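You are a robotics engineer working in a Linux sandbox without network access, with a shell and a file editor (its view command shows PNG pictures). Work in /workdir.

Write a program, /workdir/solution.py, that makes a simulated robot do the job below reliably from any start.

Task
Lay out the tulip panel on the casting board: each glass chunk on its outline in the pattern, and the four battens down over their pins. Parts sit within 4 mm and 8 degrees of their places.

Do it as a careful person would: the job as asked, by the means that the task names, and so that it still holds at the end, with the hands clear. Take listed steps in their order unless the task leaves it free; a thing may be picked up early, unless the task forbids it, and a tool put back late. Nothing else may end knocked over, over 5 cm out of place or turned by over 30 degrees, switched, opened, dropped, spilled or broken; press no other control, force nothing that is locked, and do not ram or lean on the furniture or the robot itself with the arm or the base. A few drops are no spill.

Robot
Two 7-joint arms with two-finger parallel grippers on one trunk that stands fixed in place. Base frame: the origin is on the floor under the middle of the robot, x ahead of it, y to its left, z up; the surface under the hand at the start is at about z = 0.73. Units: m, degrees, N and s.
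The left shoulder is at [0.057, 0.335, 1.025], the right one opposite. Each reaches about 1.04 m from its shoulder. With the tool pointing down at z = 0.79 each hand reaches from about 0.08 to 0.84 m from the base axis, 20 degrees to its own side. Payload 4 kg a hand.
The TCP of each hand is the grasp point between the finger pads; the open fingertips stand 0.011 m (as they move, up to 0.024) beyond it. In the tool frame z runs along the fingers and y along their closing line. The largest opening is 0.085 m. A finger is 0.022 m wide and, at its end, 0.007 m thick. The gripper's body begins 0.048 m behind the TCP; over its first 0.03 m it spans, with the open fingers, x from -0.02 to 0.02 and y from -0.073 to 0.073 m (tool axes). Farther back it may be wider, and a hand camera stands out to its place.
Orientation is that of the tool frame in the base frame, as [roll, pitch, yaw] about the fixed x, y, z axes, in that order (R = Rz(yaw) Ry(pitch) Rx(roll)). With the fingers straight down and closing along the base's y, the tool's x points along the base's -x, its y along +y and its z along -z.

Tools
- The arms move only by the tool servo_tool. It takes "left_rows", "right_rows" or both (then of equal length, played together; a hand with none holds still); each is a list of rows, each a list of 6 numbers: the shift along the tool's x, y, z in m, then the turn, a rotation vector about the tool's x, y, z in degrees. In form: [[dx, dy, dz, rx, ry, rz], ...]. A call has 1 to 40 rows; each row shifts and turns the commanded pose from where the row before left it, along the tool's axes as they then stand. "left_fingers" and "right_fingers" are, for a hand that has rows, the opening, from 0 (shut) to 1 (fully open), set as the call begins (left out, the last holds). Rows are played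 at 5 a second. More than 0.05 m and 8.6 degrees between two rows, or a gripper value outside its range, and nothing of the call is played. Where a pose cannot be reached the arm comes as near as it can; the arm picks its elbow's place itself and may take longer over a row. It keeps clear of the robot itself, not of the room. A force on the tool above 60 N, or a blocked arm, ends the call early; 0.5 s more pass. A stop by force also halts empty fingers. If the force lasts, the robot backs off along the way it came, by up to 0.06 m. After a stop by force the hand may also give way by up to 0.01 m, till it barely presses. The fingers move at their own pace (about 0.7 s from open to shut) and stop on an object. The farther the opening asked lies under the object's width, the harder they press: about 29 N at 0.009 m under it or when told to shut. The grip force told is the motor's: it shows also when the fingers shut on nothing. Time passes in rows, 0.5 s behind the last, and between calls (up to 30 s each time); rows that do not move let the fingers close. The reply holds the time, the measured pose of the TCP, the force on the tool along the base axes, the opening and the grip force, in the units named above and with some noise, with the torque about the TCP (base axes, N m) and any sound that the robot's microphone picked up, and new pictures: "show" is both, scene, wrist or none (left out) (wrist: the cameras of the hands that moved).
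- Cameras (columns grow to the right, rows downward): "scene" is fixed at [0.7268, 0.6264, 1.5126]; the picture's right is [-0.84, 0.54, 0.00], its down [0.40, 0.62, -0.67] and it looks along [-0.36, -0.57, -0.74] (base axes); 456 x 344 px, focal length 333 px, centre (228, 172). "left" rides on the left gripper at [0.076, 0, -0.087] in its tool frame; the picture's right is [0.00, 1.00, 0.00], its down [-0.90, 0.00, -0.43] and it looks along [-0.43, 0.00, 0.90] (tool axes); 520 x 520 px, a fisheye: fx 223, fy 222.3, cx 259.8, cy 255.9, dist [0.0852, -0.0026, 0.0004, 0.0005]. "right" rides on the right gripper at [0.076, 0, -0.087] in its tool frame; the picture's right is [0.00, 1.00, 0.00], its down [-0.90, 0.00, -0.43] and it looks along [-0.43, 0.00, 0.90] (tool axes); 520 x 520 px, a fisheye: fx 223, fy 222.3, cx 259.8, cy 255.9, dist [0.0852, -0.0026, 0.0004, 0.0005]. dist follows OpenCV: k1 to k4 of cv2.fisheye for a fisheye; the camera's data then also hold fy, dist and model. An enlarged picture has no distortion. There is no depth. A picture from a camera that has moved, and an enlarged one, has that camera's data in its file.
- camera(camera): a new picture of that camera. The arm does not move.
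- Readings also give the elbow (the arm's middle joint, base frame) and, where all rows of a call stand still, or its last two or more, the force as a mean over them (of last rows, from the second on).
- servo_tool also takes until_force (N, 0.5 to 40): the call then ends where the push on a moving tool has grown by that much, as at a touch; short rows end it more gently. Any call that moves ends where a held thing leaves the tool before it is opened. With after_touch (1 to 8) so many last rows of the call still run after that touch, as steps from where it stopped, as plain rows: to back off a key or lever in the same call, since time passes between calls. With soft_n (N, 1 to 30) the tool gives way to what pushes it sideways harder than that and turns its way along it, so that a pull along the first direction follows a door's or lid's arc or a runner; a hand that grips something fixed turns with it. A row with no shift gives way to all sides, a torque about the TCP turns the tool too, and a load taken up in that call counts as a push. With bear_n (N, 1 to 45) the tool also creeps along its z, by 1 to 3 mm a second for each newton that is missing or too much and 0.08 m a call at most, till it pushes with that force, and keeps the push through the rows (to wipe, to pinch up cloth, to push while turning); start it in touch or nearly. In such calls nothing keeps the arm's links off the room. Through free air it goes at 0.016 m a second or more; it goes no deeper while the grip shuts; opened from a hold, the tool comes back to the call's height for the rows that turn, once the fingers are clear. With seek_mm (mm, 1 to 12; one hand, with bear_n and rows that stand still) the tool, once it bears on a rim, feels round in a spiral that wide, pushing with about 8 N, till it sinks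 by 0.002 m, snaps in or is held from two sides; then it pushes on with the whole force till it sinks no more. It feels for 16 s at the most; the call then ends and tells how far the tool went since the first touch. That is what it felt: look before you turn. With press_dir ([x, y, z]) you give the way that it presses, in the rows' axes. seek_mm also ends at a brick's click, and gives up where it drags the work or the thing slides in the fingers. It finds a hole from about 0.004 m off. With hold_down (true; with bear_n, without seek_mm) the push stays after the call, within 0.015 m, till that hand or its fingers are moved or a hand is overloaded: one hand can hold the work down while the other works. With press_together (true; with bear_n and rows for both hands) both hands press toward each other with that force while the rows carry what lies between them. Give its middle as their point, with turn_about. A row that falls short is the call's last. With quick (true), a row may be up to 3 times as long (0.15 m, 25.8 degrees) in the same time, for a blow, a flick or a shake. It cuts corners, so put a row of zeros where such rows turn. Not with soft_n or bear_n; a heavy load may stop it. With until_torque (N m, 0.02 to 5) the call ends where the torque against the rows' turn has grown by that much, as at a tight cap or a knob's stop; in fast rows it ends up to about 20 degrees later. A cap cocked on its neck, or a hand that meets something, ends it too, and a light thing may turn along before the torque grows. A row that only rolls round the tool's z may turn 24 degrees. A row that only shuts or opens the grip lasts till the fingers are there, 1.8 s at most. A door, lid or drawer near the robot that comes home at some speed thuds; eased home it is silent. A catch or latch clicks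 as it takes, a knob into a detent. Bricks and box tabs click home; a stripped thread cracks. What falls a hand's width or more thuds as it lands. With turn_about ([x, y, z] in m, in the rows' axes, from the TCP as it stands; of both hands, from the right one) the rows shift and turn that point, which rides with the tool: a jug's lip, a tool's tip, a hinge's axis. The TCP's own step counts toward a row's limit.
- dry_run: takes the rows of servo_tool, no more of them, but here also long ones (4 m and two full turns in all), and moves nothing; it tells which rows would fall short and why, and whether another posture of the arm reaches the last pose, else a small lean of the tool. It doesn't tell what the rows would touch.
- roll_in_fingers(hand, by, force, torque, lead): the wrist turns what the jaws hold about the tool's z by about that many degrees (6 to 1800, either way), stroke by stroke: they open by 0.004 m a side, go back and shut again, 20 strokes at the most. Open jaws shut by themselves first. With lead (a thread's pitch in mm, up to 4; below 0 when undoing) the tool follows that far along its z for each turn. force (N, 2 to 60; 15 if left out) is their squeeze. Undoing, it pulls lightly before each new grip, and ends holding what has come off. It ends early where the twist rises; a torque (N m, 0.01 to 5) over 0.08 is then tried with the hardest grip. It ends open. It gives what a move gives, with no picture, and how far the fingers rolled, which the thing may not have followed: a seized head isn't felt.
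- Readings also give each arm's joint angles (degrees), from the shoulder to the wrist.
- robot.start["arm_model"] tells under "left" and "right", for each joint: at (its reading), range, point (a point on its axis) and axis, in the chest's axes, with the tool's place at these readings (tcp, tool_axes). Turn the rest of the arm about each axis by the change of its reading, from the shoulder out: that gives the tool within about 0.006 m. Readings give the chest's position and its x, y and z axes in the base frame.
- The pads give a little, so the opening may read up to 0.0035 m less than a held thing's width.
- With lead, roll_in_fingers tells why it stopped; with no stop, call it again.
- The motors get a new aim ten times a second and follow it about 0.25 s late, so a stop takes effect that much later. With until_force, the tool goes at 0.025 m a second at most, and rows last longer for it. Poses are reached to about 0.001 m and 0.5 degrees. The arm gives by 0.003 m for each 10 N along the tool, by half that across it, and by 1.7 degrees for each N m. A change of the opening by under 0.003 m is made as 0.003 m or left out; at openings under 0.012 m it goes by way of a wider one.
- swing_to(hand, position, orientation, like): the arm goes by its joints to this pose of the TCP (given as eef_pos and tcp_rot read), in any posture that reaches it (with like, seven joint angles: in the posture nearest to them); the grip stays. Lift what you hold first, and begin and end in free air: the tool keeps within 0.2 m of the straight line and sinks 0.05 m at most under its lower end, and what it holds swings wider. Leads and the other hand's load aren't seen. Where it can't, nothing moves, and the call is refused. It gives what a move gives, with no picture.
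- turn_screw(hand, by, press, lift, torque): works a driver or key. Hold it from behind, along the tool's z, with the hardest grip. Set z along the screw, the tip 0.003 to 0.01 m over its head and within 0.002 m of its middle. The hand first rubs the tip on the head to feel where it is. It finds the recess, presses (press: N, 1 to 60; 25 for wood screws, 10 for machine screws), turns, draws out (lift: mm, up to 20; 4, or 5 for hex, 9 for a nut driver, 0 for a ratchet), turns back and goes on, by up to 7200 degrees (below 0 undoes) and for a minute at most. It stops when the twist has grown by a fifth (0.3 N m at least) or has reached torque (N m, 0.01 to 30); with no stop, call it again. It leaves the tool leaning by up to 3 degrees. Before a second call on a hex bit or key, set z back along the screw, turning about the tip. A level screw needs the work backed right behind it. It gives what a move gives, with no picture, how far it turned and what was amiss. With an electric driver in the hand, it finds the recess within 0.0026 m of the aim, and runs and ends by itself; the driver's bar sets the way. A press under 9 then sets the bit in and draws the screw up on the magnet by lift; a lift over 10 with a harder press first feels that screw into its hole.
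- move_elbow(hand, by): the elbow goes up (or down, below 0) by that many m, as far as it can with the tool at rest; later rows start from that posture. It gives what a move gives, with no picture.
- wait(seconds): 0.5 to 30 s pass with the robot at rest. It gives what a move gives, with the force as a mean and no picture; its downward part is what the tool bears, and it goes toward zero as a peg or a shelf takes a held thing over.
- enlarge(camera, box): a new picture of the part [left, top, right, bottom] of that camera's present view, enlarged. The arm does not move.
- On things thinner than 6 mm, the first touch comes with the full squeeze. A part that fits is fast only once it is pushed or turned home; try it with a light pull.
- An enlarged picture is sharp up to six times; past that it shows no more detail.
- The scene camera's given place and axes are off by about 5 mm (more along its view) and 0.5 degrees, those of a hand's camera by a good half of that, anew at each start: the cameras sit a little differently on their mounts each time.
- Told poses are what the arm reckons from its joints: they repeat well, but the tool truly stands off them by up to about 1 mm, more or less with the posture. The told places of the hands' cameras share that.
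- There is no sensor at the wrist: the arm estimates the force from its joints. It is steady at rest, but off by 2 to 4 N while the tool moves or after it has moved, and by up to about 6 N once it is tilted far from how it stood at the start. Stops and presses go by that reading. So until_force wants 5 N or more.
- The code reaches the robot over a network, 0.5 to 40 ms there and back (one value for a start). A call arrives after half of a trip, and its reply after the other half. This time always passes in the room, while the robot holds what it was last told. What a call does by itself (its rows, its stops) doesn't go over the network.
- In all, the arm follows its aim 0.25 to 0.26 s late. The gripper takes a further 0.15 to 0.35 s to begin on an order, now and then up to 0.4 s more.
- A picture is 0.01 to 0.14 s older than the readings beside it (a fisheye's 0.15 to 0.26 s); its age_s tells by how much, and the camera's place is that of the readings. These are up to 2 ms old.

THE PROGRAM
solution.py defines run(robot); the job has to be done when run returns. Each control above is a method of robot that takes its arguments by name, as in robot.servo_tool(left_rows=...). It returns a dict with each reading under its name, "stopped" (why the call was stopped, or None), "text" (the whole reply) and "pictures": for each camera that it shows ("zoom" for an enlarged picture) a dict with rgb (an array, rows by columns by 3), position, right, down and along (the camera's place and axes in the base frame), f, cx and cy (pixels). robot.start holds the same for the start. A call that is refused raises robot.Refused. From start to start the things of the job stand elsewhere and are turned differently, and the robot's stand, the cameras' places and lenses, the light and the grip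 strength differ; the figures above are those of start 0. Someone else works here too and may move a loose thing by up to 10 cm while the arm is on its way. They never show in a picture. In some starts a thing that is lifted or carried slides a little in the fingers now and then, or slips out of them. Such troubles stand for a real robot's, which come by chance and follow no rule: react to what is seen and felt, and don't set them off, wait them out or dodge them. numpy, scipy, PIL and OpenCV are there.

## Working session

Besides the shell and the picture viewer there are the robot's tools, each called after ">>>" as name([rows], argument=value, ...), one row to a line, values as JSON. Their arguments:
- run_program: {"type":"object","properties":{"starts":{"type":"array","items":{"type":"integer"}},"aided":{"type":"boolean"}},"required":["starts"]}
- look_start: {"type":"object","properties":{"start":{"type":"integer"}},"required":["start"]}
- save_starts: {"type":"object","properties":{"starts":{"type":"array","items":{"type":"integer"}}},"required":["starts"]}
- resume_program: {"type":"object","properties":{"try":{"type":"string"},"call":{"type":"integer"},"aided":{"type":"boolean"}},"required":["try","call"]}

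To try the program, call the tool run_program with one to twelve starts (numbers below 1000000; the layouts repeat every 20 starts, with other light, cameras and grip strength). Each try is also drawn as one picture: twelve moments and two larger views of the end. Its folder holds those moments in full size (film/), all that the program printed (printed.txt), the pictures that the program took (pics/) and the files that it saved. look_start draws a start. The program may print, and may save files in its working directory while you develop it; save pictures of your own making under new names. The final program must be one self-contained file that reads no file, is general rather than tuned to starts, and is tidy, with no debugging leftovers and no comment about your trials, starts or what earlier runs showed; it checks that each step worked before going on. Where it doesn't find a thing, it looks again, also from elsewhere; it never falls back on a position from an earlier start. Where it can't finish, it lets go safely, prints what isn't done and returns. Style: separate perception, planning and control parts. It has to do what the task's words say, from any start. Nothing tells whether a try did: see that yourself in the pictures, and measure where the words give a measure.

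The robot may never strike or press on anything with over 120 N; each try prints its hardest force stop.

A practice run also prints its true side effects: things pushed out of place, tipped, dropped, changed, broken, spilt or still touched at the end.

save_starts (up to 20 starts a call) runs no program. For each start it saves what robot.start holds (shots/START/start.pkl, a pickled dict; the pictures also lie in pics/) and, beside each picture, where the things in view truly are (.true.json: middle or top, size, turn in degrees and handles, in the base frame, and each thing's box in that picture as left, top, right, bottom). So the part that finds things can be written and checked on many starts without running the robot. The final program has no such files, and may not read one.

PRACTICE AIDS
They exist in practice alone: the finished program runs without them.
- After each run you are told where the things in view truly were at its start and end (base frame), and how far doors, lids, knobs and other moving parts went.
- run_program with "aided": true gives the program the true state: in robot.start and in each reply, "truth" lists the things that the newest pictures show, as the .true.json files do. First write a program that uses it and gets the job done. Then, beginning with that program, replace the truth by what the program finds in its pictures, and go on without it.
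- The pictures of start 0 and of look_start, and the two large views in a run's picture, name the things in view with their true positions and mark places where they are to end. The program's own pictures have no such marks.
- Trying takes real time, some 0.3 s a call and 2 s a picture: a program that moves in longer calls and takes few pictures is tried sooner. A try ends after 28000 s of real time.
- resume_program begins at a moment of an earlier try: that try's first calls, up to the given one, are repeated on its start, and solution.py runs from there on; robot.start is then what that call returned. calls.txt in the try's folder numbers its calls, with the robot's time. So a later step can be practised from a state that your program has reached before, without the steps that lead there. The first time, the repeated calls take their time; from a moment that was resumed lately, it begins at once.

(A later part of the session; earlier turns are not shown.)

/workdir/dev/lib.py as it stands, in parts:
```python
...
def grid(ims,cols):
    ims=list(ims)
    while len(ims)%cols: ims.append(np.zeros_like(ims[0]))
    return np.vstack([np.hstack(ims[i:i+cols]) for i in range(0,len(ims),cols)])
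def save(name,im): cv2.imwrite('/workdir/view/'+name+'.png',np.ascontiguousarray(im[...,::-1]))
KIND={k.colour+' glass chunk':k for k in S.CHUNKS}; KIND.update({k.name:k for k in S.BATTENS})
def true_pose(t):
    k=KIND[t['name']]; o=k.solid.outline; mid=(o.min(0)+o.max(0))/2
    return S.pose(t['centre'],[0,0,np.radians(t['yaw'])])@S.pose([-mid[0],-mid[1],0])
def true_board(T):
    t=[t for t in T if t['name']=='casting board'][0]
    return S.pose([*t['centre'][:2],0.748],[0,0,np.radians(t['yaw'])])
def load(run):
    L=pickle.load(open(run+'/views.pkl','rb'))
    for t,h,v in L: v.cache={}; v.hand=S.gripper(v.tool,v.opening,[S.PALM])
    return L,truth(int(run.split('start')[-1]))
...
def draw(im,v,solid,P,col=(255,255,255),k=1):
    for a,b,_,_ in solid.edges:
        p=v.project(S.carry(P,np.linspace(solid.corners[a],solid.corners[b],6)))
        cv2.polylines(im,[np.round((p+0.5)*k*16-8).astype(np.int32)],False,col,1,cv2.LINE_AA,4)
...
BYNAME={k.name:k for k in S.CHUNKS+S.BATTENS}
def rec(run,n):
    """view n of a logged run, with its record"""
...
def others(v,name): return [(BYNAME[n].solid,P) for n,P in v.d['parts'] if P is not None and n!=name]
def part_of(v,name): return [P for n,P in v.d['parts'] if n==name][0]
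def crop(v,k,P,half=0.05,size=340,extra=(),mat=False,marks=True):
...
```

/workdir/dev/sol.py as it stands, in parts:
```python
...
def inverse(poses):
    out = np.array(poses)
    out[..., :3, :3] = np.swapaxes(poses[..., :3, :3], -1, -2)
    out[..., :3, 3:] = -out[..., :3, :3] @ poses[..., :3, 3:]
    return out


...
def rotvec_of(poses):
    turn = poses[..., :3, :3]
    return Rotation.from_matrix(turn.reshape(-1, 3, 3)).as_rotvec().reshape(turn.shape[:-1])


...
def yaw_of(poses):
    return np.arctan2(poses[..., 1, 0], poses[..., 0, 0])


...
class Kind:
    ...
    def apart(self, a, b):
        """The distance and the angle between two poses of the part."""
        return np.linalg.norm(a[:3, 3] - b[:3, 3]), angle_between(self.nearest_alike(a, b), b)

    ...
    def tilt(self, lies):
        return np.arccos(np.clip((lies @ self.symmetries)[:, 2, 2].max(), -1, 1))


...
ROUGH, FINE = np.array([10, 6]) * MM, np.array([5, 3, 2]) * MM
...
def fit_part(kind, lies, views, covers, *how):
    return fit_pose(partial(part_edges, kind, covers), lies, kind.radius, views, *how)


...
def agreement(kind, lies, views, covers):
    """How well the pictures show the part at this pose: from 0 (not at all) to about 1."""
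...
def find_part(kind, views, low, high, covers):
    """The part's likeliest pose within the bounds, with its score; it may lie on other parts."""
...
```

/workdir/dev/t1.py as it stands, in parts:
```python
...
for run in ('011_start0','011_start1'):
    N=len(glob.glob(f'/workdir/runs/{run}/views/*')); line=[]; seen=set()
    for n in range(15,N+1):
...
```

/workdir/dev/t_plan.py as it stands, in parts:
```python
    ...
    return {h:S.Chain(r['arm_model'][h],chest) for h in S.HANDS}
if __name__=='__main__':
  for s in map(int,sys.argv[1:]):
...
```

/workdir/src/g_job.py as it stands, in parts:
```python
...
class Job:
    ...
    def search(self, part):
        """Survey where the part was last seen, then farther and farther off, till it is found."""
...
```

```bash
cd /workdir; ls runs/016_start23; du -sh runs/016_start23; cut -c1-165 runs/016_start23/log.txt | grep -v " board [lr] " 
```

```text
calls.txt
film
film.png
log.txt
pics
printed.txt
solution.py
views
93M	runs/016_start23
   43 r  26 c9   calibrated right res2.1 [ 0.5  2.  -1.8] [-0.2, -0.02, 0.14] [407.5  28.7 747.9] y-177.18 err[-0.5 -0.3]
   43 r  26 c9     survey [ 0.4 -0.3  0.7]
   72 r  44 c16    find long batten v5,6,7 1.10 at[ 422 -171  752] t0/0 err[-0.9  0.4  0. ] y-0 
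   73 r  44 c16    find long batten v5,6,7 1.08 at[ 406 -269  752] t0/0 err[-0.9 -0.2  0. ] y-0 
   75 r  44 c16    find short batten v5,6,7 1.13 at[ 414 -220  752] t0/0 err[-0.9  0.1  0. ] y-0 
   77 r  44 c16    find short batten v5,6,7 1.07 at[ 398 -319  752] t0/0 err[-1.   0.4  0. ] y-0 
  120 r  73 c25  calibrated left res1.6 [ 1.7 -1.4  4. ] [-0.26, -0.17, 0.11] [407.8  28.9 748.2] y-177.19 err[-0.2 -0.1]
  120 r  73 c25    survey [0.4 0.3 0.7]
  146 r  87 c31    find blue chunk v12,13,14 0.73 at[492 249 751] t0/0 err[-0.2 -0.3  0. ] y0 
  148 r  87 c31    find pink chunk v12,13,14 0.64 at[472 509 742] t90/90 err[-0.  -0.6  0. ] y74 
  150 r  87 c31    find orange chunk v12,13,14 0.67 at[289 256 751] t0/0 err[-0.1  0.2  0. ] y0 
  153 r  87 c31    find red chunk v12,13,14 0.66 at[282 377 751] t0/0 err[-0.1 -0.4  0. ] y-0 
  154 r  87 c31    find yellow chunk v12,13,14 0.61 at[398 354 751] t0/0 err[-0.3  0.1  0. ] y-2 
  158 r  87 c31    find cream chunk v12,13,14 0.48 at[282 314 751] t0/0 err[-0.3  0.6  0. ] y-0 
  160 r  87 c31    find green chunk v12,13,14 0.73 at[378 443 751] t0/0 err[-0.2  0.1  0. ] y-0 
  163 r  87 c31    find teal chunk v12,13,14 0.61 at[484 347 751] t0/0 err[-0.6  0.3  0. ] y-0 
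  165 r  87 c31    find brown chunk v12,13,14 0.72 at[403 277 751] t0/0 err[-0.3  0.2  0. ] y0 
  168 r  87 c31    find purple chunk v12,13,14 0.64 at[283 468 751] t0/0 err[-0.2 -0.2  0. ] y-0 
  168 r  87 c31  LAY blue chunk 1
  208 r 121 c35    find blue chunk v15,16 0.85 at[492 249 751] t0/0 err[-0.2 -0.5  0. ] y-0 
  209 r 121 c35    move l lean0 spare7.0 tip[  1 -12  -5] > l lean0 spare1.4 tip[  1 -12  -5]
  225 r 134 c39    took w-0.0 [-0.3  0.4 -0.1] [ 0.1 -0.3  0.1]
  245 r 143 c43    lowered [ 0.8  0.7 -0.3] [ 0.  -0.1  0.2] F [-1.6  0.2  5.6] False
  265 r 154 c49    find blue chunk v19,20 0.84 at[498 -16 759] t0/0 err[-0.8 -0.2  0. ] y0 home 1.0 0.2 
  265 r 154 c49  LAY pink chunk 1
  288 r 170 c53    find pink chunk v21,22 0.70 at[472 509 742] t90/90 err[-0.3 -0.8  0. ] y5 
  309 r 182 c57    find pink chunk v21,22,23,24 0.78 at[472 509 742] t90/90 err[-0.3 -0.5  0. ] y-53 
  310 r 182 c57    move l lean0 spare7.0 tip[2 4 0] > r lean30 spare1.2 tip[  1 -18  -1]
  331 r 198 c61    took w0.0 [-0.1  0.4 -0.1] [-0.7 -0.5  0.7]
  331 r 198 c61    hand_over
  370 r 219 c66    took w-0.0 [ 0.7  0.1 -0.2] [ 1.1 -2.1 -1.2]
  396 r 231 c71    swing right
  414 r 239 c74    lowered [0.1 1.1 0.1] [-0.1  0.1 -0.1] F [ 0.2 -1.3  1.7] True
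  434 r 250 c80    find pink chunk v27,28 0.78 at[454 -10 759] t0/0 err[-1.2 -0.7 -0. ] y0 home 0.9 0.7 
  434 r 250 c80  LAY orange chunk 1
  460 r 267 c85    find orange chunk v29,30 0.58 at[289 256 751] t0/0 err[-0.3  0.1  0. ] y0 
  462 r 267 c85    move r lean0 spare7.0 tip[-1 -4 -5] > r lean0 spare4.0 tip[-1 -4 -5]
  485 r 288 c90    took w-0.0 [-0.4 -0.1 -0.8] [ 0.  -0.6  1.9]
  515 r 303 c94    lowered [ 0.3 -0.2 -0.2] [ 0.  -0.1 -0.1] F [-0.4 -0.9  1.8] True
  534 r 314 c100   find orange chunk v33,34 0.68 at[364 -15 759] t0/0 err[-0.6  0.1  0. ] y0 home 0.3 0.5 
  534 r 314 c100 LAY red chunk 1
  562 r 336 c105   swing left
  571 r 337 c107   find red chunk v35,36 0.48 at[286 378 751] t0/0 err[-55.8  -5.4   0. ] y5 moved [4.3 1.  0. ]
  573 r 337 c107   move l lean15 spare7.0 tip[ 0 25 -2] > l lean15 spare1.3 tip[ 0 25 -2]
  586 r 348 c109   NOT still there v37 0.00
  604 r 358 c113   find red chunk v38,39 0.82 at[342 384 751] t0/0 err[ 0.2  0.5 -0. ] y0 moved [55.9  5.5  0. ]
  619 r 368 c117   find red chunk v40,41 0.79 at[342 383 751] t0/0 err[0.  0.4 0. ] y0 
  620 r 368 c117   TROUBLE pick the red chunk is no longer where it was
  620 r 368 c117   survey [0.3 0.4 0.8]
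  642 r 380 c123 LAY red chunk 2
  659 r 389 c127   find red chunk v45,46 0.80 at[342 383 751] t0/0 err[-0.   0.3  0. ] y0 
  660 r 389 c127   move l lean0 spare7.0 tip[ 0 20 -5] > l lean0 spare1.3 tip[ 0 20 -5]
  683 r 406 c131   took w0.0 [0.1 0.2 0.1] [-0.1  0.1  1.5]
  710 r 421 c135   lowered [ 0.1 -0.5 -0.1] [-0.   0.1 -0.1] F [-0.5 -0.9  2.2] True
  729 r 432 c141   find red chunk v49,50 0.76 at[409 -13 759] t0/0 err[-0.8  0.   0. ] y0 home 0.7 0.7 
  729 r 432 c141 LAY yellow chunk 1
  746 r 443 c145   find yellow chunk v51,52 0.69 at[398 354 751] t0/0 err[ 0.1 -0.   0. ] y-1 
  750 r 443 c145   move l lean0 spare7.0 tip[ 3 -3 -5] > l lean0 spare1.6 tip[ 3 -3 -5]
  767 r 457 c149   took w0.1 [-0.  -0.8  0.7] [-1.9 -0.6  1.1]
  799 r 475 c152   swing left
  815 r 482 c155   lowered [-0.3 -0.5 -0.2] [-0.  -0.   0.1] F [-0.2 -1.   2.1] True
  837 r 497 c161   find yellow chunk v55,56 0.70 at[323 -36 759] t0/0 err[-1.1 -0.5  0. ] y-1 home 0.9 0.5 
  837 r 497 c161 LAY cream chunk 1
  856 r 513 c165   swing left
  861 r 514 c167   find cream chunk v57,58 0.56 at[282 313 751] t0/0 err[ 0.1 -0.3  0. ] y-0 
  863 r 514 c167   move r lean0 spare7.0 tip[ 0  0 -5] > r lean0 spare4.0 tip[ 0  0 -5]
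  885 r 532 c172   took w0.0 [-0.3  0.4 -0.5] [ 0.1 -0.6  2.7]
  905 r 542 c176   lowered [ 0.1 -0.1 -0.2] [0.1 0.2 0.1] F [-0.9 -0.1  2.2] True
  923 r 553 c182   find cream chunk v61,62 0.76 at[406  65 759] t0/0 err[-0.1  0.   0. ] y-0 home 0.7 0.1 
  923 r 553 c182 LAY green chunk 1
  945 r 569 c187   find green chunk v63,64 0.80 at[378 443 751] t0/0 err[-0.1  0.  -0. ] y-0 
  946 r 569 c187   move l lean0 spare7.0 tip[ 0  0 -5] > l lean0 spare3.8 tip[ 0  0 -5]
  962 r 581 c191   took w0.0 [-0.5 -0.8  0.1] [ 0.1 -0.8  0.5]
  987 r 593 c195   lowered [ 0.3  1.1 -0.1] [-0.3  0.   0.3] F [-1.  -0.9  0.1] True
 1005 r 604 c201   find green chunk v67,68 0.81 at[462  53 759] t0/0 err[-0.1 -0.4 -0. ] y0 home 1.3 0.2 
 1005 r 604 c201 LAY teal chunk 1
 1020 r 614 c205   find teal chunk v69,70 0.76 at[485 347 751] t0/0 err[ 0.   0.2 -0. ] y0 
 1021 r 614 c205   move l lean0 spare7.0 tip[ 0  0 -5] > l lean0 spare3.6 tip[ 0  0 -5]
 1037 r 626 c209   took w0.1 [ 0.2 -0.2  0.3] [-1.5 -0.9  0.4]
 1060 r 638 c213   lowered [ 0.1 -0.5 -0.1] [-0.  -0.  -0.2] F [-0.7 -0.7  1.3] True
 1078 r 649 c219   find teal chunk v73,74 0.77 at[352  43 759] t0/0 err[ 0.4 -0.3 -0. ] y-0 home 0.7 0.0 
 1078 r 649 c219   revise yellow chunk v73,74 0.47 at[323 -35 759] t0/0 err[-0.7  1.4  0. ] y-1 home 1.5 1.3 moved [0.6 2.3 0. ]
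 1079 r 649 c219 LAY brown chunk 1
 1095 r 659 c223   find brown chunk v75,76 0.79 at[404 276 751] t0/0 err[ 0. -0.  0.] y-0 
 1097 r 659 c223   move l lean0 spare7.0 tip[ 0  0 -5] > l lean0 spare1.5 tip[ 0  0 -5]
 1116 r 676 c227   took w0.1 [ 0.7 -0.1 -0.6] [-0.8 -1.3  1.6]
 1134 r 685 c231   lowered [-0.1  0.4 -0.1] [ 0.1  0.2 -0.1] F [-0.7 -0.7  2. ] True
 1156 r 701 c237   find brown chunk v79,80 0.90 at[473  99 759] t0/0 err[ 0.4 -0.3  0. ] y-0 home 0.4 0.2 
 1156 r 701 c237 LAY purple chunk 1
 1173 r 712 c241   find purple chunk v81,82 0.75 at[284 468 751] t0/0 err[ 0.1 -0.1  0. ] y0 
 1174 r 712 c241   move l lean15 spare7.0 tip[ 0  1 -2] > l lean15 spare1.3 tip[ 0  1 -2]
 1191 r 725 c245   took w0.3 [ 0.3 -0.1  0.6] [-0.1 -1.6  0.5]
 1203 r 731 c248   swing left
 1217 r 739 c251   lowered [-0.1  0.1 -0.2] [-0.1 -0.1 -0.1] F [0.  0.  1.4] True
 1233 r 750 c257   find purple chunk v85,86 0.85 at[334  90 759] t0/0 err[-0.2  0.   0. ] y1 home 0.6 0.0 
 1233 r 750 c257   inspect
 1233 r 750 c257   look_over_board
 1246 r 759 c261   revise yellow chunk v87,88 0.65 at[324 -36 762] t11/0 err[ 0.5 -0.1  3. ] y-1 home 3.1 10.8 moved [ 1.  -1.6  3. ]
 1247 r 759 c261 LAY yellow chunk 2
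 1261 r 768 c265   find yellow chunk v89,90 0.55 at[322 -37 759] t0/0 err[-1.6 -0.6  0. ] y-0 home 0.9 0.1 moved [-1.9 -0.5 -3. ]
 1261 r 768 c265   inspect
 1261 r 768 c265   look_over_board
 1275 r 777 c269 LAY short batten 1
 1295 r 791 c274   find short batten v93,94 1.06 at[ 414 -220  752] t0/0 err[-0.7 -0.1  0. ] y-0 
 1297 r 791 c274   move r lean0 spare7.0 tip[ 0  0 -4] > r lean0 spare2.0 tip[ 0  0 -4]
 1297 r 791 c274   look_over_board
 1325 r 812 c282   took w0.0 [-0.5 -0.1 -0.4] [ 0.5 -0.7  2. ]
 1334 r 816 c285   slide v98 [0.2 0.  0. ] 1.04
 1344 r 822 c286   lowered [ 0.6  0.6 -0.2] [-0.  -0.  -0.2] F [-1.1 -1.5  8.9] False
 1363 r 834 c292   find short batten v99,100 1.06 at[286  22 760] t0/0 err[-0.3 -0.5  0. ] y1 home 0.9 0.2 
 1363 r 834 c292 LAY short batten 1
 1381 r 850 c296   find short batten v101,102 1.04 at[ 398 -319  752] t0/0 err[-0.9 -0.   0. ] y-0 
 1381 r 850 c296   move r lean0 spare7.0 tip[17  0 -4] > r lean0 spare1.2 tip[17  0 -4]
 1394 r 861 c300   took w0.0 [-0.5  0.2 -1.1] [-0.6 -0.1  0.5]
 1403 r 868 c304   swing right
 1407 r 870 c306   slide v104 [-0.2  0.  -0. ] 0.89
 1414 r 876 c307   lowered [ 0.7  0.6 -0.2] [ 0.1 -0.1  0. ] F [-2.   0.7  7.2] False
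 1429 r 888 c313   find short batten v105,106 1.05 at[529  34 760] t0/0 err[-0.9 -0.2  0. ] y-0 home 0.8 0.0 moved [-1.1 -1.3  0. ]
 1429 r 888 c313 LAY long batten 1
 1451 r 904 c317   find long batten v107,108 1.05 at[ 422 -171  752] t0/0 err[-0.9  0.3  0. ] y-0 
 1454 r 904 c317   move r lean0 spare7.0 tip[27  0 -4] > r lean0 spare3.2 tip[27  0 -4]
 1465 r 919 c321   took w0.0 [ 0.4 -0.3  0.6] [-0.3  0.2  3.7]
 1470 r 922 c324   slide v110 [-0.6  0.   0. ] 0.50
 1477 r 928 c325   lowered [ 0.6 -0.3 -0.3] [ 0.1 -0.2 -0. ] F [-0.8 -1.3  9.4] False
 1494 r 943 c331   find long batten v111,112 1.06 at[412 -68 760] t0/0 err[-0.8 -0.2  0. ] y-0 home 0.9 0.1 
 1494 r 943 c331 LAY long batten 1
 1507 r 954 c335   find long batten v113,114 1.05 at[ 406 -269  752] t0/0 err[-0.7 -0.3  0. ] y-0 
 1508 r 954 c335   move r lean0 spare7.0 tip[13  0 -4] > r lean0 spare1.2 tip[13  0 -4]
 1519 r 966 c339   took w0.0 [ 0.5 -0.2 -0.8] [0.5 0.5 1. ]
 1526 r 971 c342   slide v116 [0. 0. 0.] 0.97
 1539 r 977 c343   lowered [ 0.1 -0.  -0.3] [-0.1 -0.   0.2] F [-2.8  1.   7.4] False
 1557 r 988 c349   find long batten v117,118 1.06 at[403 125 760] t0/0 err[-1.2 -0.2  0. ] y-0 home 1.3 0.1 
 1558 r 988 c349   inspect
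 1558 r 988 c349   look_over_board
 1569 r 999 c353   revise red chunk v119,120 0.40 at[409 -12 759] t0/0 err[-1.3  0.3 -0. ] y0 home 0.7 0.7 
 1574 r1006 c354 FINAL lon 0.3 0.0 lon 1.2 0.1 sho 0.7 0.4 sho 0.6 0.1 blu 0.9 0.6 pin 1.0 0.5 ora 0.8 1.4 red 0.7 0.7 yel 0.3 1.0 cre 1.0 0.9 gre 1.5 0.0 tea 0.6 0.
 1574 r1006 c354 END
```

```bash
cd /workdir; cat > dev/odd.sh <<'E'
#!/bin/bash
# only the unusual lines of a run's log
for r in "$@"; do echo "== $r"; python - "$(ls -d /workdir/runs/$r* | head -1)" <<'P'
import sys,re
L=open(sys.argv[1]+'/log.txt').read().split('\n'); cur=''; shown=''
for l in L:
    odd=any(k in l for k in('TROUBLE','STOP','SOUND','NOT ','NO ','MISSING','SEEK','search','sought','FOUND','put_aside','hand_over','Traceback','Error','FINAL','move None','revise'))
    m=re.search(r'(LAY .*) (\d+)$',l)
    if m: cur=m[1]; odd=int(m[2])>1
    m=re.search(r'find .* v[\d,]+ (-?\d\.\d\d) .*?(?:err\[([^\]]*)\].*?)?(?:home (\S+) (\S+).*)?$',l)
    if m:
        e=[abs(float(x)) for x in m[2].split()] if m[2] else [0]
        odd|=float(m[1])<0.5 or max(e)>2 or bool(m[3] and (float(m[3])>2 or float(m[4])>3))
    m=re.search(r'res(\d+\.\d)',l); odd|=bool(m and float(m[1])>3.5)
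    m=re.search(r'lowered \[([^\]]*)\]',l); odd|=bool(m and max(abs(float(x)) for x in m[1].split())>1.8)
    m=re.search(r'slide v\d+ \[([^\]]*)\] (\S+)',l); odd|=bool(m and (abs(float(m[1].split()[0]))>1 or float(m[2])<0.45))
    if odd: print(re.sub(r' +',' ',l[6:])[:(260 if 'FINAL' in l else 150)], ('<'+cur[4:]+'>') if cur!=shown and 'LAY' not in l else ''); shown=cur
print('swings',sum('swing' in l for l in L),'real',L[-2][:5])
P
done
E
chmod +x dev/odd.sh; dev/odd.sh 016_start64
```

```text
== 016_start64
r 36 c15 find brown chunk v5,6,7 0.52 at[ 226 -285 751] t0/0 err[-245.9 -398.4 0. ] y46  
r 565 c195 find brown chunk v65,66 0.11 at[ 216 -355 768] t14/0 err[-256.4 -468.7 15.7] y58 MISSING  <brown chunk>
r 587 c203 find brown chunk v65,66,67,68 0.11 at[ 184 -217 751] t0/0 err[-286.6 -337.7 0. ] y-133 MISSING  
r 587 c203 search 
r 612 c211 find brown chunk v69,70,71 0.28 at[180 -72 741] t0/0 err[-290.3 -192.4 -10. ] y-133 MISSING  
r 628 c217 find brown chunk v72,73,74 0.59 at[225 -22 776] t1/0 err[-246. -134.7 24.7] y47 moved [ -0.1 263.8 24.7] 
r 639 c221 find brown chunk v75,76 0.18 at[180 58 741] t0/0 err[-291.6 -55. -10. ] y47 MISSING  
r 649 c225 find brown chunk v75,76,77,78 0.15 at[177 -97 741] t90/0 err[-293.5 -217.4 -9.5] y-133 MISSING  
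r 649 c225 search 
r 663 c231 find brown chunk v79,80,81 0.74 at[466 109 752] t90/0 err[ -8. -10.8 0.5] y179 moved [240.4 130.3 -23.8] 
r 752 c262 STOP ['travel'] stopped in row 5 (left hand): the held thing left the tool; the commanded pose is now the measured one <purple chunk>
r 752 c262 TROUBLE travel the purple chunk slipped out of the fingers 
r 761 c268 LAY purple chunk 2 
r 826 c291 revise purple chunk v100,101 0.52 at[ 379 -181 759] t0/0 err[-2.4 1.5 -0. ] y0 home 2.4 1.0 moved [-1.1 1.2 0. ] 
r 852 c301 STOP ['travel'] stopped in row 5 (right hand): the held thing left the tool; the commanded pose is now the measured one <short batten>
r 852 c301 TROUBLE travel the short batten slipped out of the fingers 
r 871 c307 revise cream chunk v105,106,107 0.79 at[ 413 -114 759] t0/0 err[-2.1 0.5 0. ] y0 home 2.6 0.2 moved [-1.7 0.7 0. ] 
r 871 c307 find short batten v105,106,107 1.07 at[ 447 -257 760] t0/0 err[-0.8 0.4 0. ] y-0 home 17.0 1.0 moved [ 7.7 -16.3 8. ] 
r 871 c307 LAY cream chunk 2 
r 884 c311 LAY short batten 2 
r 895 c315 find short batten v110,111 1.01 at[ 447 -257 760] t0/0 err[-0.8 0.2 0. ] y-1 home 17.0 1.1  
r 910 c322 slide v113 [-0.5 0. 0. ] 0.39 
r 993 c347 hand_over 
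r1137 c398 slide v137 [1.6 0. 0. ] 0.81 <long batten>
r1142 c399 lowered [ 0.4 0.3 18.8] [ 0.2 -0.3 0.2] F [-0.4 1. 0.3] True 
r1146 c400 STOP ['seek'] stopped in row 1 (right hand): it sank and bears again, or is held from two sides; the commanded pose is now the measured one 
r1146 c400 sought [ -1.8 -4.3 -16.7] time: 1146.1 left_eef_pos: [0.379, 0.52, 1.0295] left_tcp_rot: [179.9, -0.1, -95.4] left_ft_force: [2.4, 0.0, -1. 
r1168 c410 LAY brown chunk 2 
r1178 c414 revise cream chunk v142,143 0.66 at[ 415 -116 759] t0/0 err[-0. -1.2 -0. ] y-0 home 0.3 0.6 moved [ 1.2 -1.5 0. ] 
r1189 c418 revise cream chunk v144,145 0.70 at[ 414 -115 759] t0/0 err[-0.8 0.3 0. ] y0 home 1.3 0.3 moved [-0.7 1.4 0. ] 
r1189 c418 revise brown chunk v144,145 0.68 at[390 -47 759] t0/0 err[-1.1 -1.8 0. ] y-0 home 2.5 0.1 moved [-0.3 -1.7 0. ] 
r1189 c418 LAY brown chunk 3 
r1199 c422 revise cream chunk v146,147 0.66 at[ 415 -116 759] t0/0 err[ 0.2 -1.1 0. ] y-0 home 0.4 0.7 moved [ 0.5 -1.5 0. ] 
r1199 c422 LAY purple chunk 3 
r1220 c430 revise brown chunk v150,151 0.68 at[390 -47 759] t0/0 err[-1.1 -1.7 0. ] y-1 home 2.7 0.1 moved [-0. -2. 0.] 
r1220 c430 revise purple chunk v150,151 0.68 at[ 379 -181 759] t0/0 err[-2.4 1.7 0. ] y0 home 2.9 1.0 moved [-0.7 1.8 0. ] 
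r1229 c431 FINAL lon 0.8 0.1 lon 0.9 0.0 sho 0.8 0.1 sho 0.8 0.7 blu 1.0 0.0 pin 1.1 0.2 ora 0.5 0.1 red 2.2 0.9 yel 0.9 0.6 cre 1.5 0.6 gre 0.6 0.6 tea 0.9 0.5 bro 2.7 0.1 pur 2.9 1.0 
swings 7 real  1840
```

```bash
cd /workdir; sed -n '/r 663/,$p' runs/016_start64/log.txt | cut -c7-150 | sed 's/  */ /g' | head -75; cat > dev/ev.py <<'E'
"""true offsets from home, from the text that run_program printed (stdin) or the last truth of an aided run"""
from lib import *
import re
def report(T):
    B=true_board(T); out=[]
    for t in T:
        if t['name'] in KIND:
            k=KIND[t['name']]; P=true_pose(t); d,a=min(k.apart(P,B@p) for p in k.places)
            out.append((d*1000,np.degrees(a),t['name'].split()[0],t['centre'][2]))
    bad=[o for o in out if o[0]>2.2 or o[1]>3.5 or not .7585<o[3]<.7605]
    return f'{len(out)} parts, worst {max(o[0] for o in out):.1f} mm {max(o[1] for o in out):.0f} deg '+' '.join(f'{n}:{d:.1f}/{a:.0f}/z{z}' for d,a,n,z in bad)
if __name__=='__main__':
    for r in sys.argv[1:]:
      for run in sorted(glob.glob('/workdir/runs/'+r+'*')):
        N=len(glob.glob(run+'/views/*')); T={}
        for n in (N-1,N):
            for t in rec(run,n).d['truth']: T[t['name'],tuple(t['centre'])]=t
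        print(run[14:],report(list(T.values())))
E
cd dev; python ev.py 016
```

```text
r 663 c231 find brown chunk v79,80,81 0.74 at[466 109 752] t90/0 err[ -8. -10.8 0.5] y179 moved [240.4 130.3 -23.8]
r 671 c233 swing right
r 681 c238 find brown chunk v82,83 0.78 at[469 114 751] t0/0 err[0.1 0.2 0. ] y0 moved [ 2.7 5.4 -1. ]
r 681 c238 move l lean0 spare7.0 tip[ 0 0 -5] > l lean0 spare1.9 tip[ 0 0 -5]
r 693 c242 took w-0.3 [0.5 0.6 0.3] [ 0.5 -0.2 0.5]
r 706 c246 lowered [-0.6 -0.3 -0.2] [0.1 0.1 0.2] F [ 0.1 -0.2 0.1] True
r 721 c252 board l v86,87 [ 452. -119.1 748.2] y-95.26 err[1. 0.9]
r 721 c252 find brown chunk v86,87 0.87 at[391 -45 759] t0/0 err[ 0.1 0.2 -0. ] y-1 home 0.8 0.3 
r 721 c252 LAY purple chunk 1
r 732 c256 find purple chunk v88,89 0.75 at[331 318 751] t0/0 err[ 0.1 -0.2 0. ] y0 
r 732 c256 move l lean0 spare7.0 tip[ 5 1 -5] > l lean0 spare1.3 tip[ 5 1 -5]
r 749 c260 took w0.2 [-0.5 0.1 0.5] [ 0.9 -0.1 0. ]
r 752 c262 STOP ['travel'] stopped in row 5 (left hand): the held thing left the tool; the commanded pose is now the measured one
r 752 c262 TROUBLE travel the purple chunk slipped out of the fingers
r 752 c262 survey [0.3 0.2 0.8]
r 761 c268 find purple chunk v91,92,93 0.69 at[348 266 751] t0/0 err[ 0.7 0.1 -0. ] y-1 moved [ 7.2 26.9 0. ]
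r 761 c268 LAY purple chunk 2
r 777 c272 find purple chunk v94,95 0.75 at[347 267 751] t0/0 err[0.2 0.7 0. ] y-1 
r 777 c272 move l lean0 spare7.0 tip[ 5 1 -5] > l lean0 spare1.3 tip[ 5 1 -5]
r 788 c276 took w-0.1 [0.2 0.1 0. ] [0.8 0. 0.3]
r 800 c280 lowered [-0. 0.7 -0.3] [-0.1 0.1 0.2] F [ 1.4 -0.6 1.8] True
r 816 c287 board r v98,99 [ 451.3 -119.7 748.2] y-95.59 err[0.3 0.3]
r 816 c287 find purple chunk v98,99 0.78 at[ 381 -183 759] t0/0 err[-1. -0.1 0. ] y0 home 1.2 0.9 
r 816 c287 inspect
r 816 c287 look_over_board
r 826 c291 board r v100,101 [ 451. -119.3 748.2] y-95.54 err[0. 0.7]
r 826 c291 revise purple chunk v100,101 0.52 at[ 379 -181 759] t0/0 err[-2.4 1.5 -0. ] y0 home 2.4 1.0 moved [-1.1 1.2 0. ]
r 826 c291 LAY short batten 1
r 836 c295 find short batten v102,103 1.03 at[ 488 -368 752] t0/0 err[-0.7 -0.1 0. ] y0 
r 836 c295 move r lean0 spare7.0 tip[ 0 0 -4] > r lean0 spare1.7 tip[ 0 0 -4]
r 849 c299 took w0.0 [0. 0. 0.1] [1.2 0.9 1.7]
r 852 c301 STOP ['travel'] stopped in row 5 (right hand): the held thing left the tool; the commanded pose is now the measured one
r 852 c301 TROUBLE travel the short batten slipped out of the fingers
r 852 c301 survey [ 0.4 -0.2 0.8]
r 871 c307 board r v105,106,107 [ 451.3 -119.9 748.2] y-95.48 err[0.3 0.1]
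r 871 c307 revise cream chunk v105,106,107 0.79 at[ 413 -114 759] t0/0 err[-2.1 0.5 0. ] y0 home 2.6 0.2 moved [-1.7 0.7 0. ]
r 871 c307 find short batten v105,106,107 1.07 at[ 447 -257 760] t0/0 err[-0.8 0.4 0. ] y-0 home 17.0 1.0 moved [ 7.7 -16.3 8. ]
r 871 c307 LAY cream chunk 2
r 884 c311 board r v108,109 [ 450.8 -119.8 748.2] y-95.55 err[-0.2 0.2]
r 884 c311 find cream chunk v108,109 0.85 at[ 415 -116 759] t0/0 err[ 0. -0.6 0. ] y-0 home 0.7 0.8 moved [ 2.7 -1.3 0. ]
r 884 c311 LAY short batten 2
r 895 c315 board r v110,111 [ 451.7 -120. 748.2] y-95.64 err[ 0.7 -0. ]
r 895 c315 find short batten v110,111 1.01 at[ 447 -257 760] t0/0 err[-0.8 0.2 0. ] y-1 home 17.0 1.1 
r 895 c315 move r lean0 spare7.0 tip[ 0 0 -4] > r lean0 spare1.9 tip[ 0 0 -4]
r 908 c319 took w0.0 [-0.4 -0.1 0.4] [-0.2 0.4 0.1]
r 910 c322 slide v113 [-0.5 0. 0. ] 0.39
r 916 c323 lowered [ 0.2 -0.2 -0.1] [ 0. -0. -0.2] F [-1.1 2.7 10.9] False
r 931 c329 board r v114,115 [ 451.3 -119.7 748.2] y-95.57 err[0.3 0.3]
r 931 c329 find short batten v114,115 1.01 at[ 439 -241 760] t0/0 err[-1.1 -0.3 0. ] y0 home 0.6 0.1 
r 931 c329 LAY short batten 1
r 943 c333 find short batten v116,117 0.70 at[ 441 -522 740] t90/90 err[-0.6 -0.3 0. ] y-1 
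r 954 c337 find short batten v116,117,118,119 0.77 at[ 441 -522 740] t90/90 err[-0.6 -0.3 0. ] y-1 
r 954 c337 move r lean0 spare7.0 tip[26 4 0] > l lean0 spare3.4 tip[-26 0 4]
r 967 c338 look_over_board
r 980 c342 board l v120,121 [ 451.3 -119.2 748.2] y-95.40 err[0.3 0.8]
r 993 c347 took w0.0 [ 0.4 0.1 -1.2] [1.7 0.1 1.1]
r 993 c347 hand_over
r1015 c352 took w0.0 [-0.2 -0.6 -0.2] [1.2 1.8 1.3]
r1028 c357 slide v123 [-0.5 -0. 0. ] 0.97
r1034 c358 lowered [0.5 0.3 0.2] [-0.1 0.1 0.1] F [-0.8 1.6 7.4] False
r1045 c364 board l v124,125 [ 451.3 -119.2 748.2] y-95.30 err[0.3 0.8]
r1045 c364 find short batten v124,125 1.01 at[463 2 760] t180/0 err[0.3 0.5 0. ] y-0 home 0.9 0.0 
r1045 c364 LAY long batten 1
r1061 c369 find long batten v126,127 1.01 at[ 487 -317 752] t0/0 err[-0. 0.6 0. ] y0 
r1061 c369 move r lean0 spare7.0 tip[27 0 -4] > r lean0 spare3.1 tip[27 0 -4]
r1061 c369 look_over_board
r1075 c373 board r v128,129 [ 450.9 -119.4 748.2] y-95.48 err[-0.1 0.6]
r1086 c377 took w0.0 [ 0.2 0.7 -0.3] [-0.4 1.1 1.2]
r1091 c380 slide v131 [-0.5 0. 0. ] 0.94
r1097 c381 lowered [-0.1 0. -0.5] [0. 0.2 0.1] F [0.2 1. 7.8] False
r1108 c387 board r v132,133 [ 451.4 -119.1 748.2] y-95.52 err[0.4 0.9]
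r1108 c387 find long batten v132,133 1.08 at[ 547 -129 760] t0/0 err[-0.1 -0. 0. ] y-1 home 1.2 0.1 
r1108 c387 LAY long batten 1
r1120 c391 find long batten v134,135 1.01 at[ 502 -444 752] t0/0 err[-1.1 0. 0. ] y0 
r1120 c391 move r lean0 spare7.0 tip[13 0 -4] > r lean0 spare1.2 tip[13 0 -4]
016_start23 14 parts, worst 1.4 mm 1 deg 
016_start64 14 parts, worst 2.4 mm 1 deg purple:2.4/0/z0.759
```

```bash
cd /workdir/dev; grep -A8 "r1120 c391   *move" ../runs/016_start64/log.txt | cut -c7-420; cat > t4.py <<'E'
from lib import *
def mk(v):
    return v
run='016_start64'
ims=[]
v=rec(run,137); k=BYNAME['long batten']; P=v.load[0][1]
print([t for t in v.d['truth'] if t['name']=='long batten'],P[:3,3],np.degrees(S.yaw_of(P)))
im=v.rgb.copy(); im=cv2.resize(im,None,fx=1.4,fy=1.4); draw(im,v,k.solid,P,k=1.4); 
a=im[:728,:728]
for n in (150,151):
    v=rec(run,n)
    for name in ('purple chunk','brown chunk'):
        k=BYNAME[name]; ims.append(crop(v,k,part_of(v,name),0.055,364))
save('a',np.hstack([a,grid(ims,2)]))
E
python t4.py
```

```text
r1120 c391   move r lean0 spare7.0 tip[13  0 -4] > r lean0 spare1.2 tip[13  0 -4]
r1133 c395   took w0.0 [ 0.3 -0.6  0.5] [1.6 3.1 1.1]
r1137 c398   slide v137 [1.6 0.  0. ] 0.81
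r1142 c399   lowered [ 0.4  0.3 18.8] [ 0.2 -0.3  0.2] F [-0.4  1.   0.3] True
r1146 c400   STOP ['seek'] stopped in row 1 (right hand): it sank and bears again, or is held from two sides; the commanded pose is now the measured one
r1146 c400   sought [ -1.8  -4.3 -16.7] time: 1146.1 left_eef_pos: [0.379, 0.52, 1.0295] left_tcp_rot: [179.9, -0.1, -95.4] left_ft_force: [2.4, 0.0, -1.6] left_mean force: [2.39, -0.25, -1.36] left_torque: [0.02, 0.36, -0.16] left_grip_width: 0.0853 left_gripper_force: 0.1 left_joint angles: [2.9, 11.3, 41.2, 99.5, -7.8, 72.2, 135.6] left_elbow: [0.147, 0.3331, 1.437] right_eef_pos: [0.3523, -0.1251, 0.7816] r
r1157 c406   board r v138,139 [ 450.8 -120.3  748.2] y-95.38 err[-0.2 -0.3]
r1157 c406   find long batten v138,139 1.07 at[ 354 -111  760] t0/0 err[-0.5 -0.2  0. ] y-1 home 0.7 0.2 moved [ 0.6  3.6 -2.6]
r1157 c406   inspect
[{'name': 'long batten', 'centre': [0.547, -0.129, 0.76], 'size': [0.264, 0.02, 0.024], 'yaw': -95.0, 'tilt': 0, 'foot_top_z': [0.748, 0.772]}, {'name': 'long batten', 'centre': [0.355, -0.109, 0.799], 'size': [0.264, 0.02, 0.024], 'yaw': -96.0, 'tilt': 1, 'foot_top_z': [0.784, 0.813]}] [ 0.36 -0.11  0.8 ] -95.9
```

View /workdir/view/a.png

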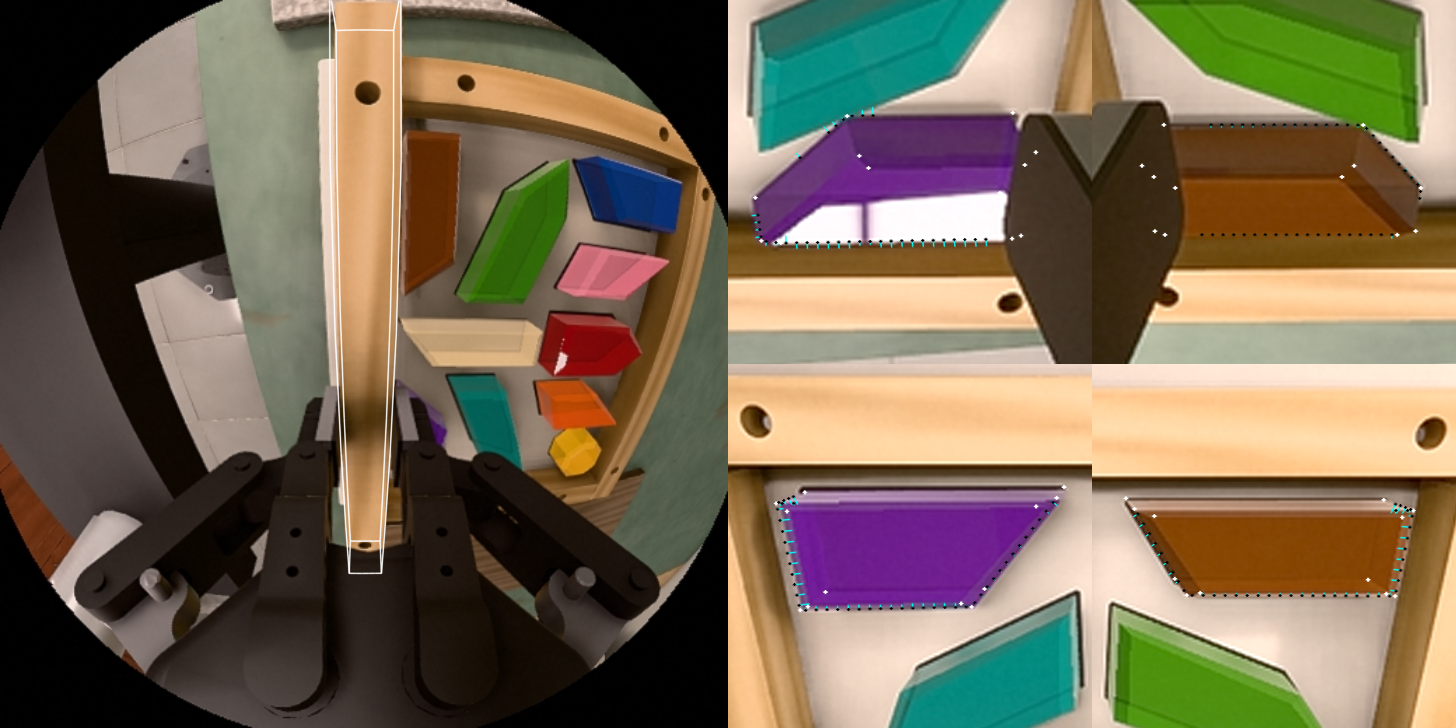

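```bash
cd /workdir/dev; cat > t4.py <<'E'
from lib import *
for run in ('016_start64','016_start23'):
  for n in range(90,len(glob.glob(f'/workdir/runs/{run}/views/*'))):
    v=rec(run,n)
    if not v.load or 'batten' not in v.d['load'][0]: continue
    k=BYNAME[v.d['load'][0]]; P=v.load[0][1]
    t=min([t for t in v.d['truth'] if t['name']==k.name],key=lambda t:np.linalg.norm(P[:3,3]-t['centre']))
    print(n,k.name[:5],'true',((t['centre']-P[:3,3])@P[:3,:3]*1000).round(1),t['tilt'],end=' | ')
    for fr in ([1,0,0,0,0,0],[1,0,1,0,0,0],[1,0,1,0,1,0]):
        Q=S.fit_part(k,P,[v],(),np.r_[S.FINE[0],S.FINE],np.array(fr),P[:3,:3]); D=S.inverse(P)@Q
        print((D[:3,3]*1000).round(1)[[0,2]],f'{np.degrees(S.rotvec_of(D))[1]:.1f} {S.agreement(k,Q,[v],()):.2f}',end=' | ')
    print()
E
python t4.py
```

```text
113 short true [-0.4 -0.2  0. ] 0 | [-0.5  0. ] 0.0 0.39 | [-0.8 -2.8] 0.0 0.37 | [-0.6 -3.7] -1.0 0.39 | 
123 short true [0.2 0.3 0.2] 0 | [-0.5  0. ] 0.0 0.97 | [-0.5  0.8] 0.0 0.97 | [-0.4  0.9] -0.4 0.97 | 
131 long  true [-0.1  0.6  0.2] 1 | [-0.5  0. ] 0.0 0.94 | [-0.4 -0.7] 0.0 0.94 | [-0.3 -1.4] -0.4 0.93 | 
137 long  true [-0.4 -0.1 -2.9] 1 | [1.6 0. ] 0.0 0.81 | [-1.3 -8.3] 0.0 0.93 | [-1.3 -7.4] -0.5 0.91 | 
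98 short true [ 0.1  0.3 -0. ] 0 | [0.2 0. ] 0.0 1.04 | [ 0.3 -1.7] 0.0 1.01 | [ 0.1 -2.9] 1.1 0.96 | 
104 short true [-0.6  0.4 -0.3] 0 | [-0.2 -0. ] 0.0 0.89 | [-0.1  0.4] 0.0 0.89 | [-0.1  0.6] 0.2 0.91 | 
110 long  true [-1.2 -0.4  0.5] 0 | [-0.6  0. ] 0.0 0.50 | [-0.4 -2.5] 0.0 0.50 | [-0.1 -5.5] -1.5 0.49 | 
116 long  true [-0.3  0.2  0.5] 0 | [0. 0.] 0.0 0.97 | [-0.2 -0.6] 0.0 0.97 | [-0.1 -0. ] -0.4 0.97 | 
```

```bash
cd /workdir/dev; cat > t4.py <<'E'
from lib import *
run='016_start64'; k=BYNAME['brown chunk']; ims=[]
for nums,c in (((5,6,7),(0.226,-0.285)),((72,73,74),(0.225,-0.022)),((79,80,81),(0.466,0.109))):
    V=[rec(run,n) for n in nums]; c=np.array(c)
    sc,P=S.find_part(k,V,c-0.1,c+0.1,others(V[0],k.name)); print(sc,P[:3,3],np.degrees(k.tilt(P)))
    ims+=[crop(v,k,P,0.08,300) for v in V]+[crop(V[0],k,P,0.08,300,mat=True)]
save('a',grid(ims,4))
E
python t4.py
```

```text
0.4928737591123749 [ 0.23 -0.29  0.75] 1.7075472925031877e-06
0.5839066098795599 [ 0.22 -0.02  0.77] 176.01859504857376
0.8146368293171448 [0.47 0.11 0.75] 1.2074182697257333e-06
```

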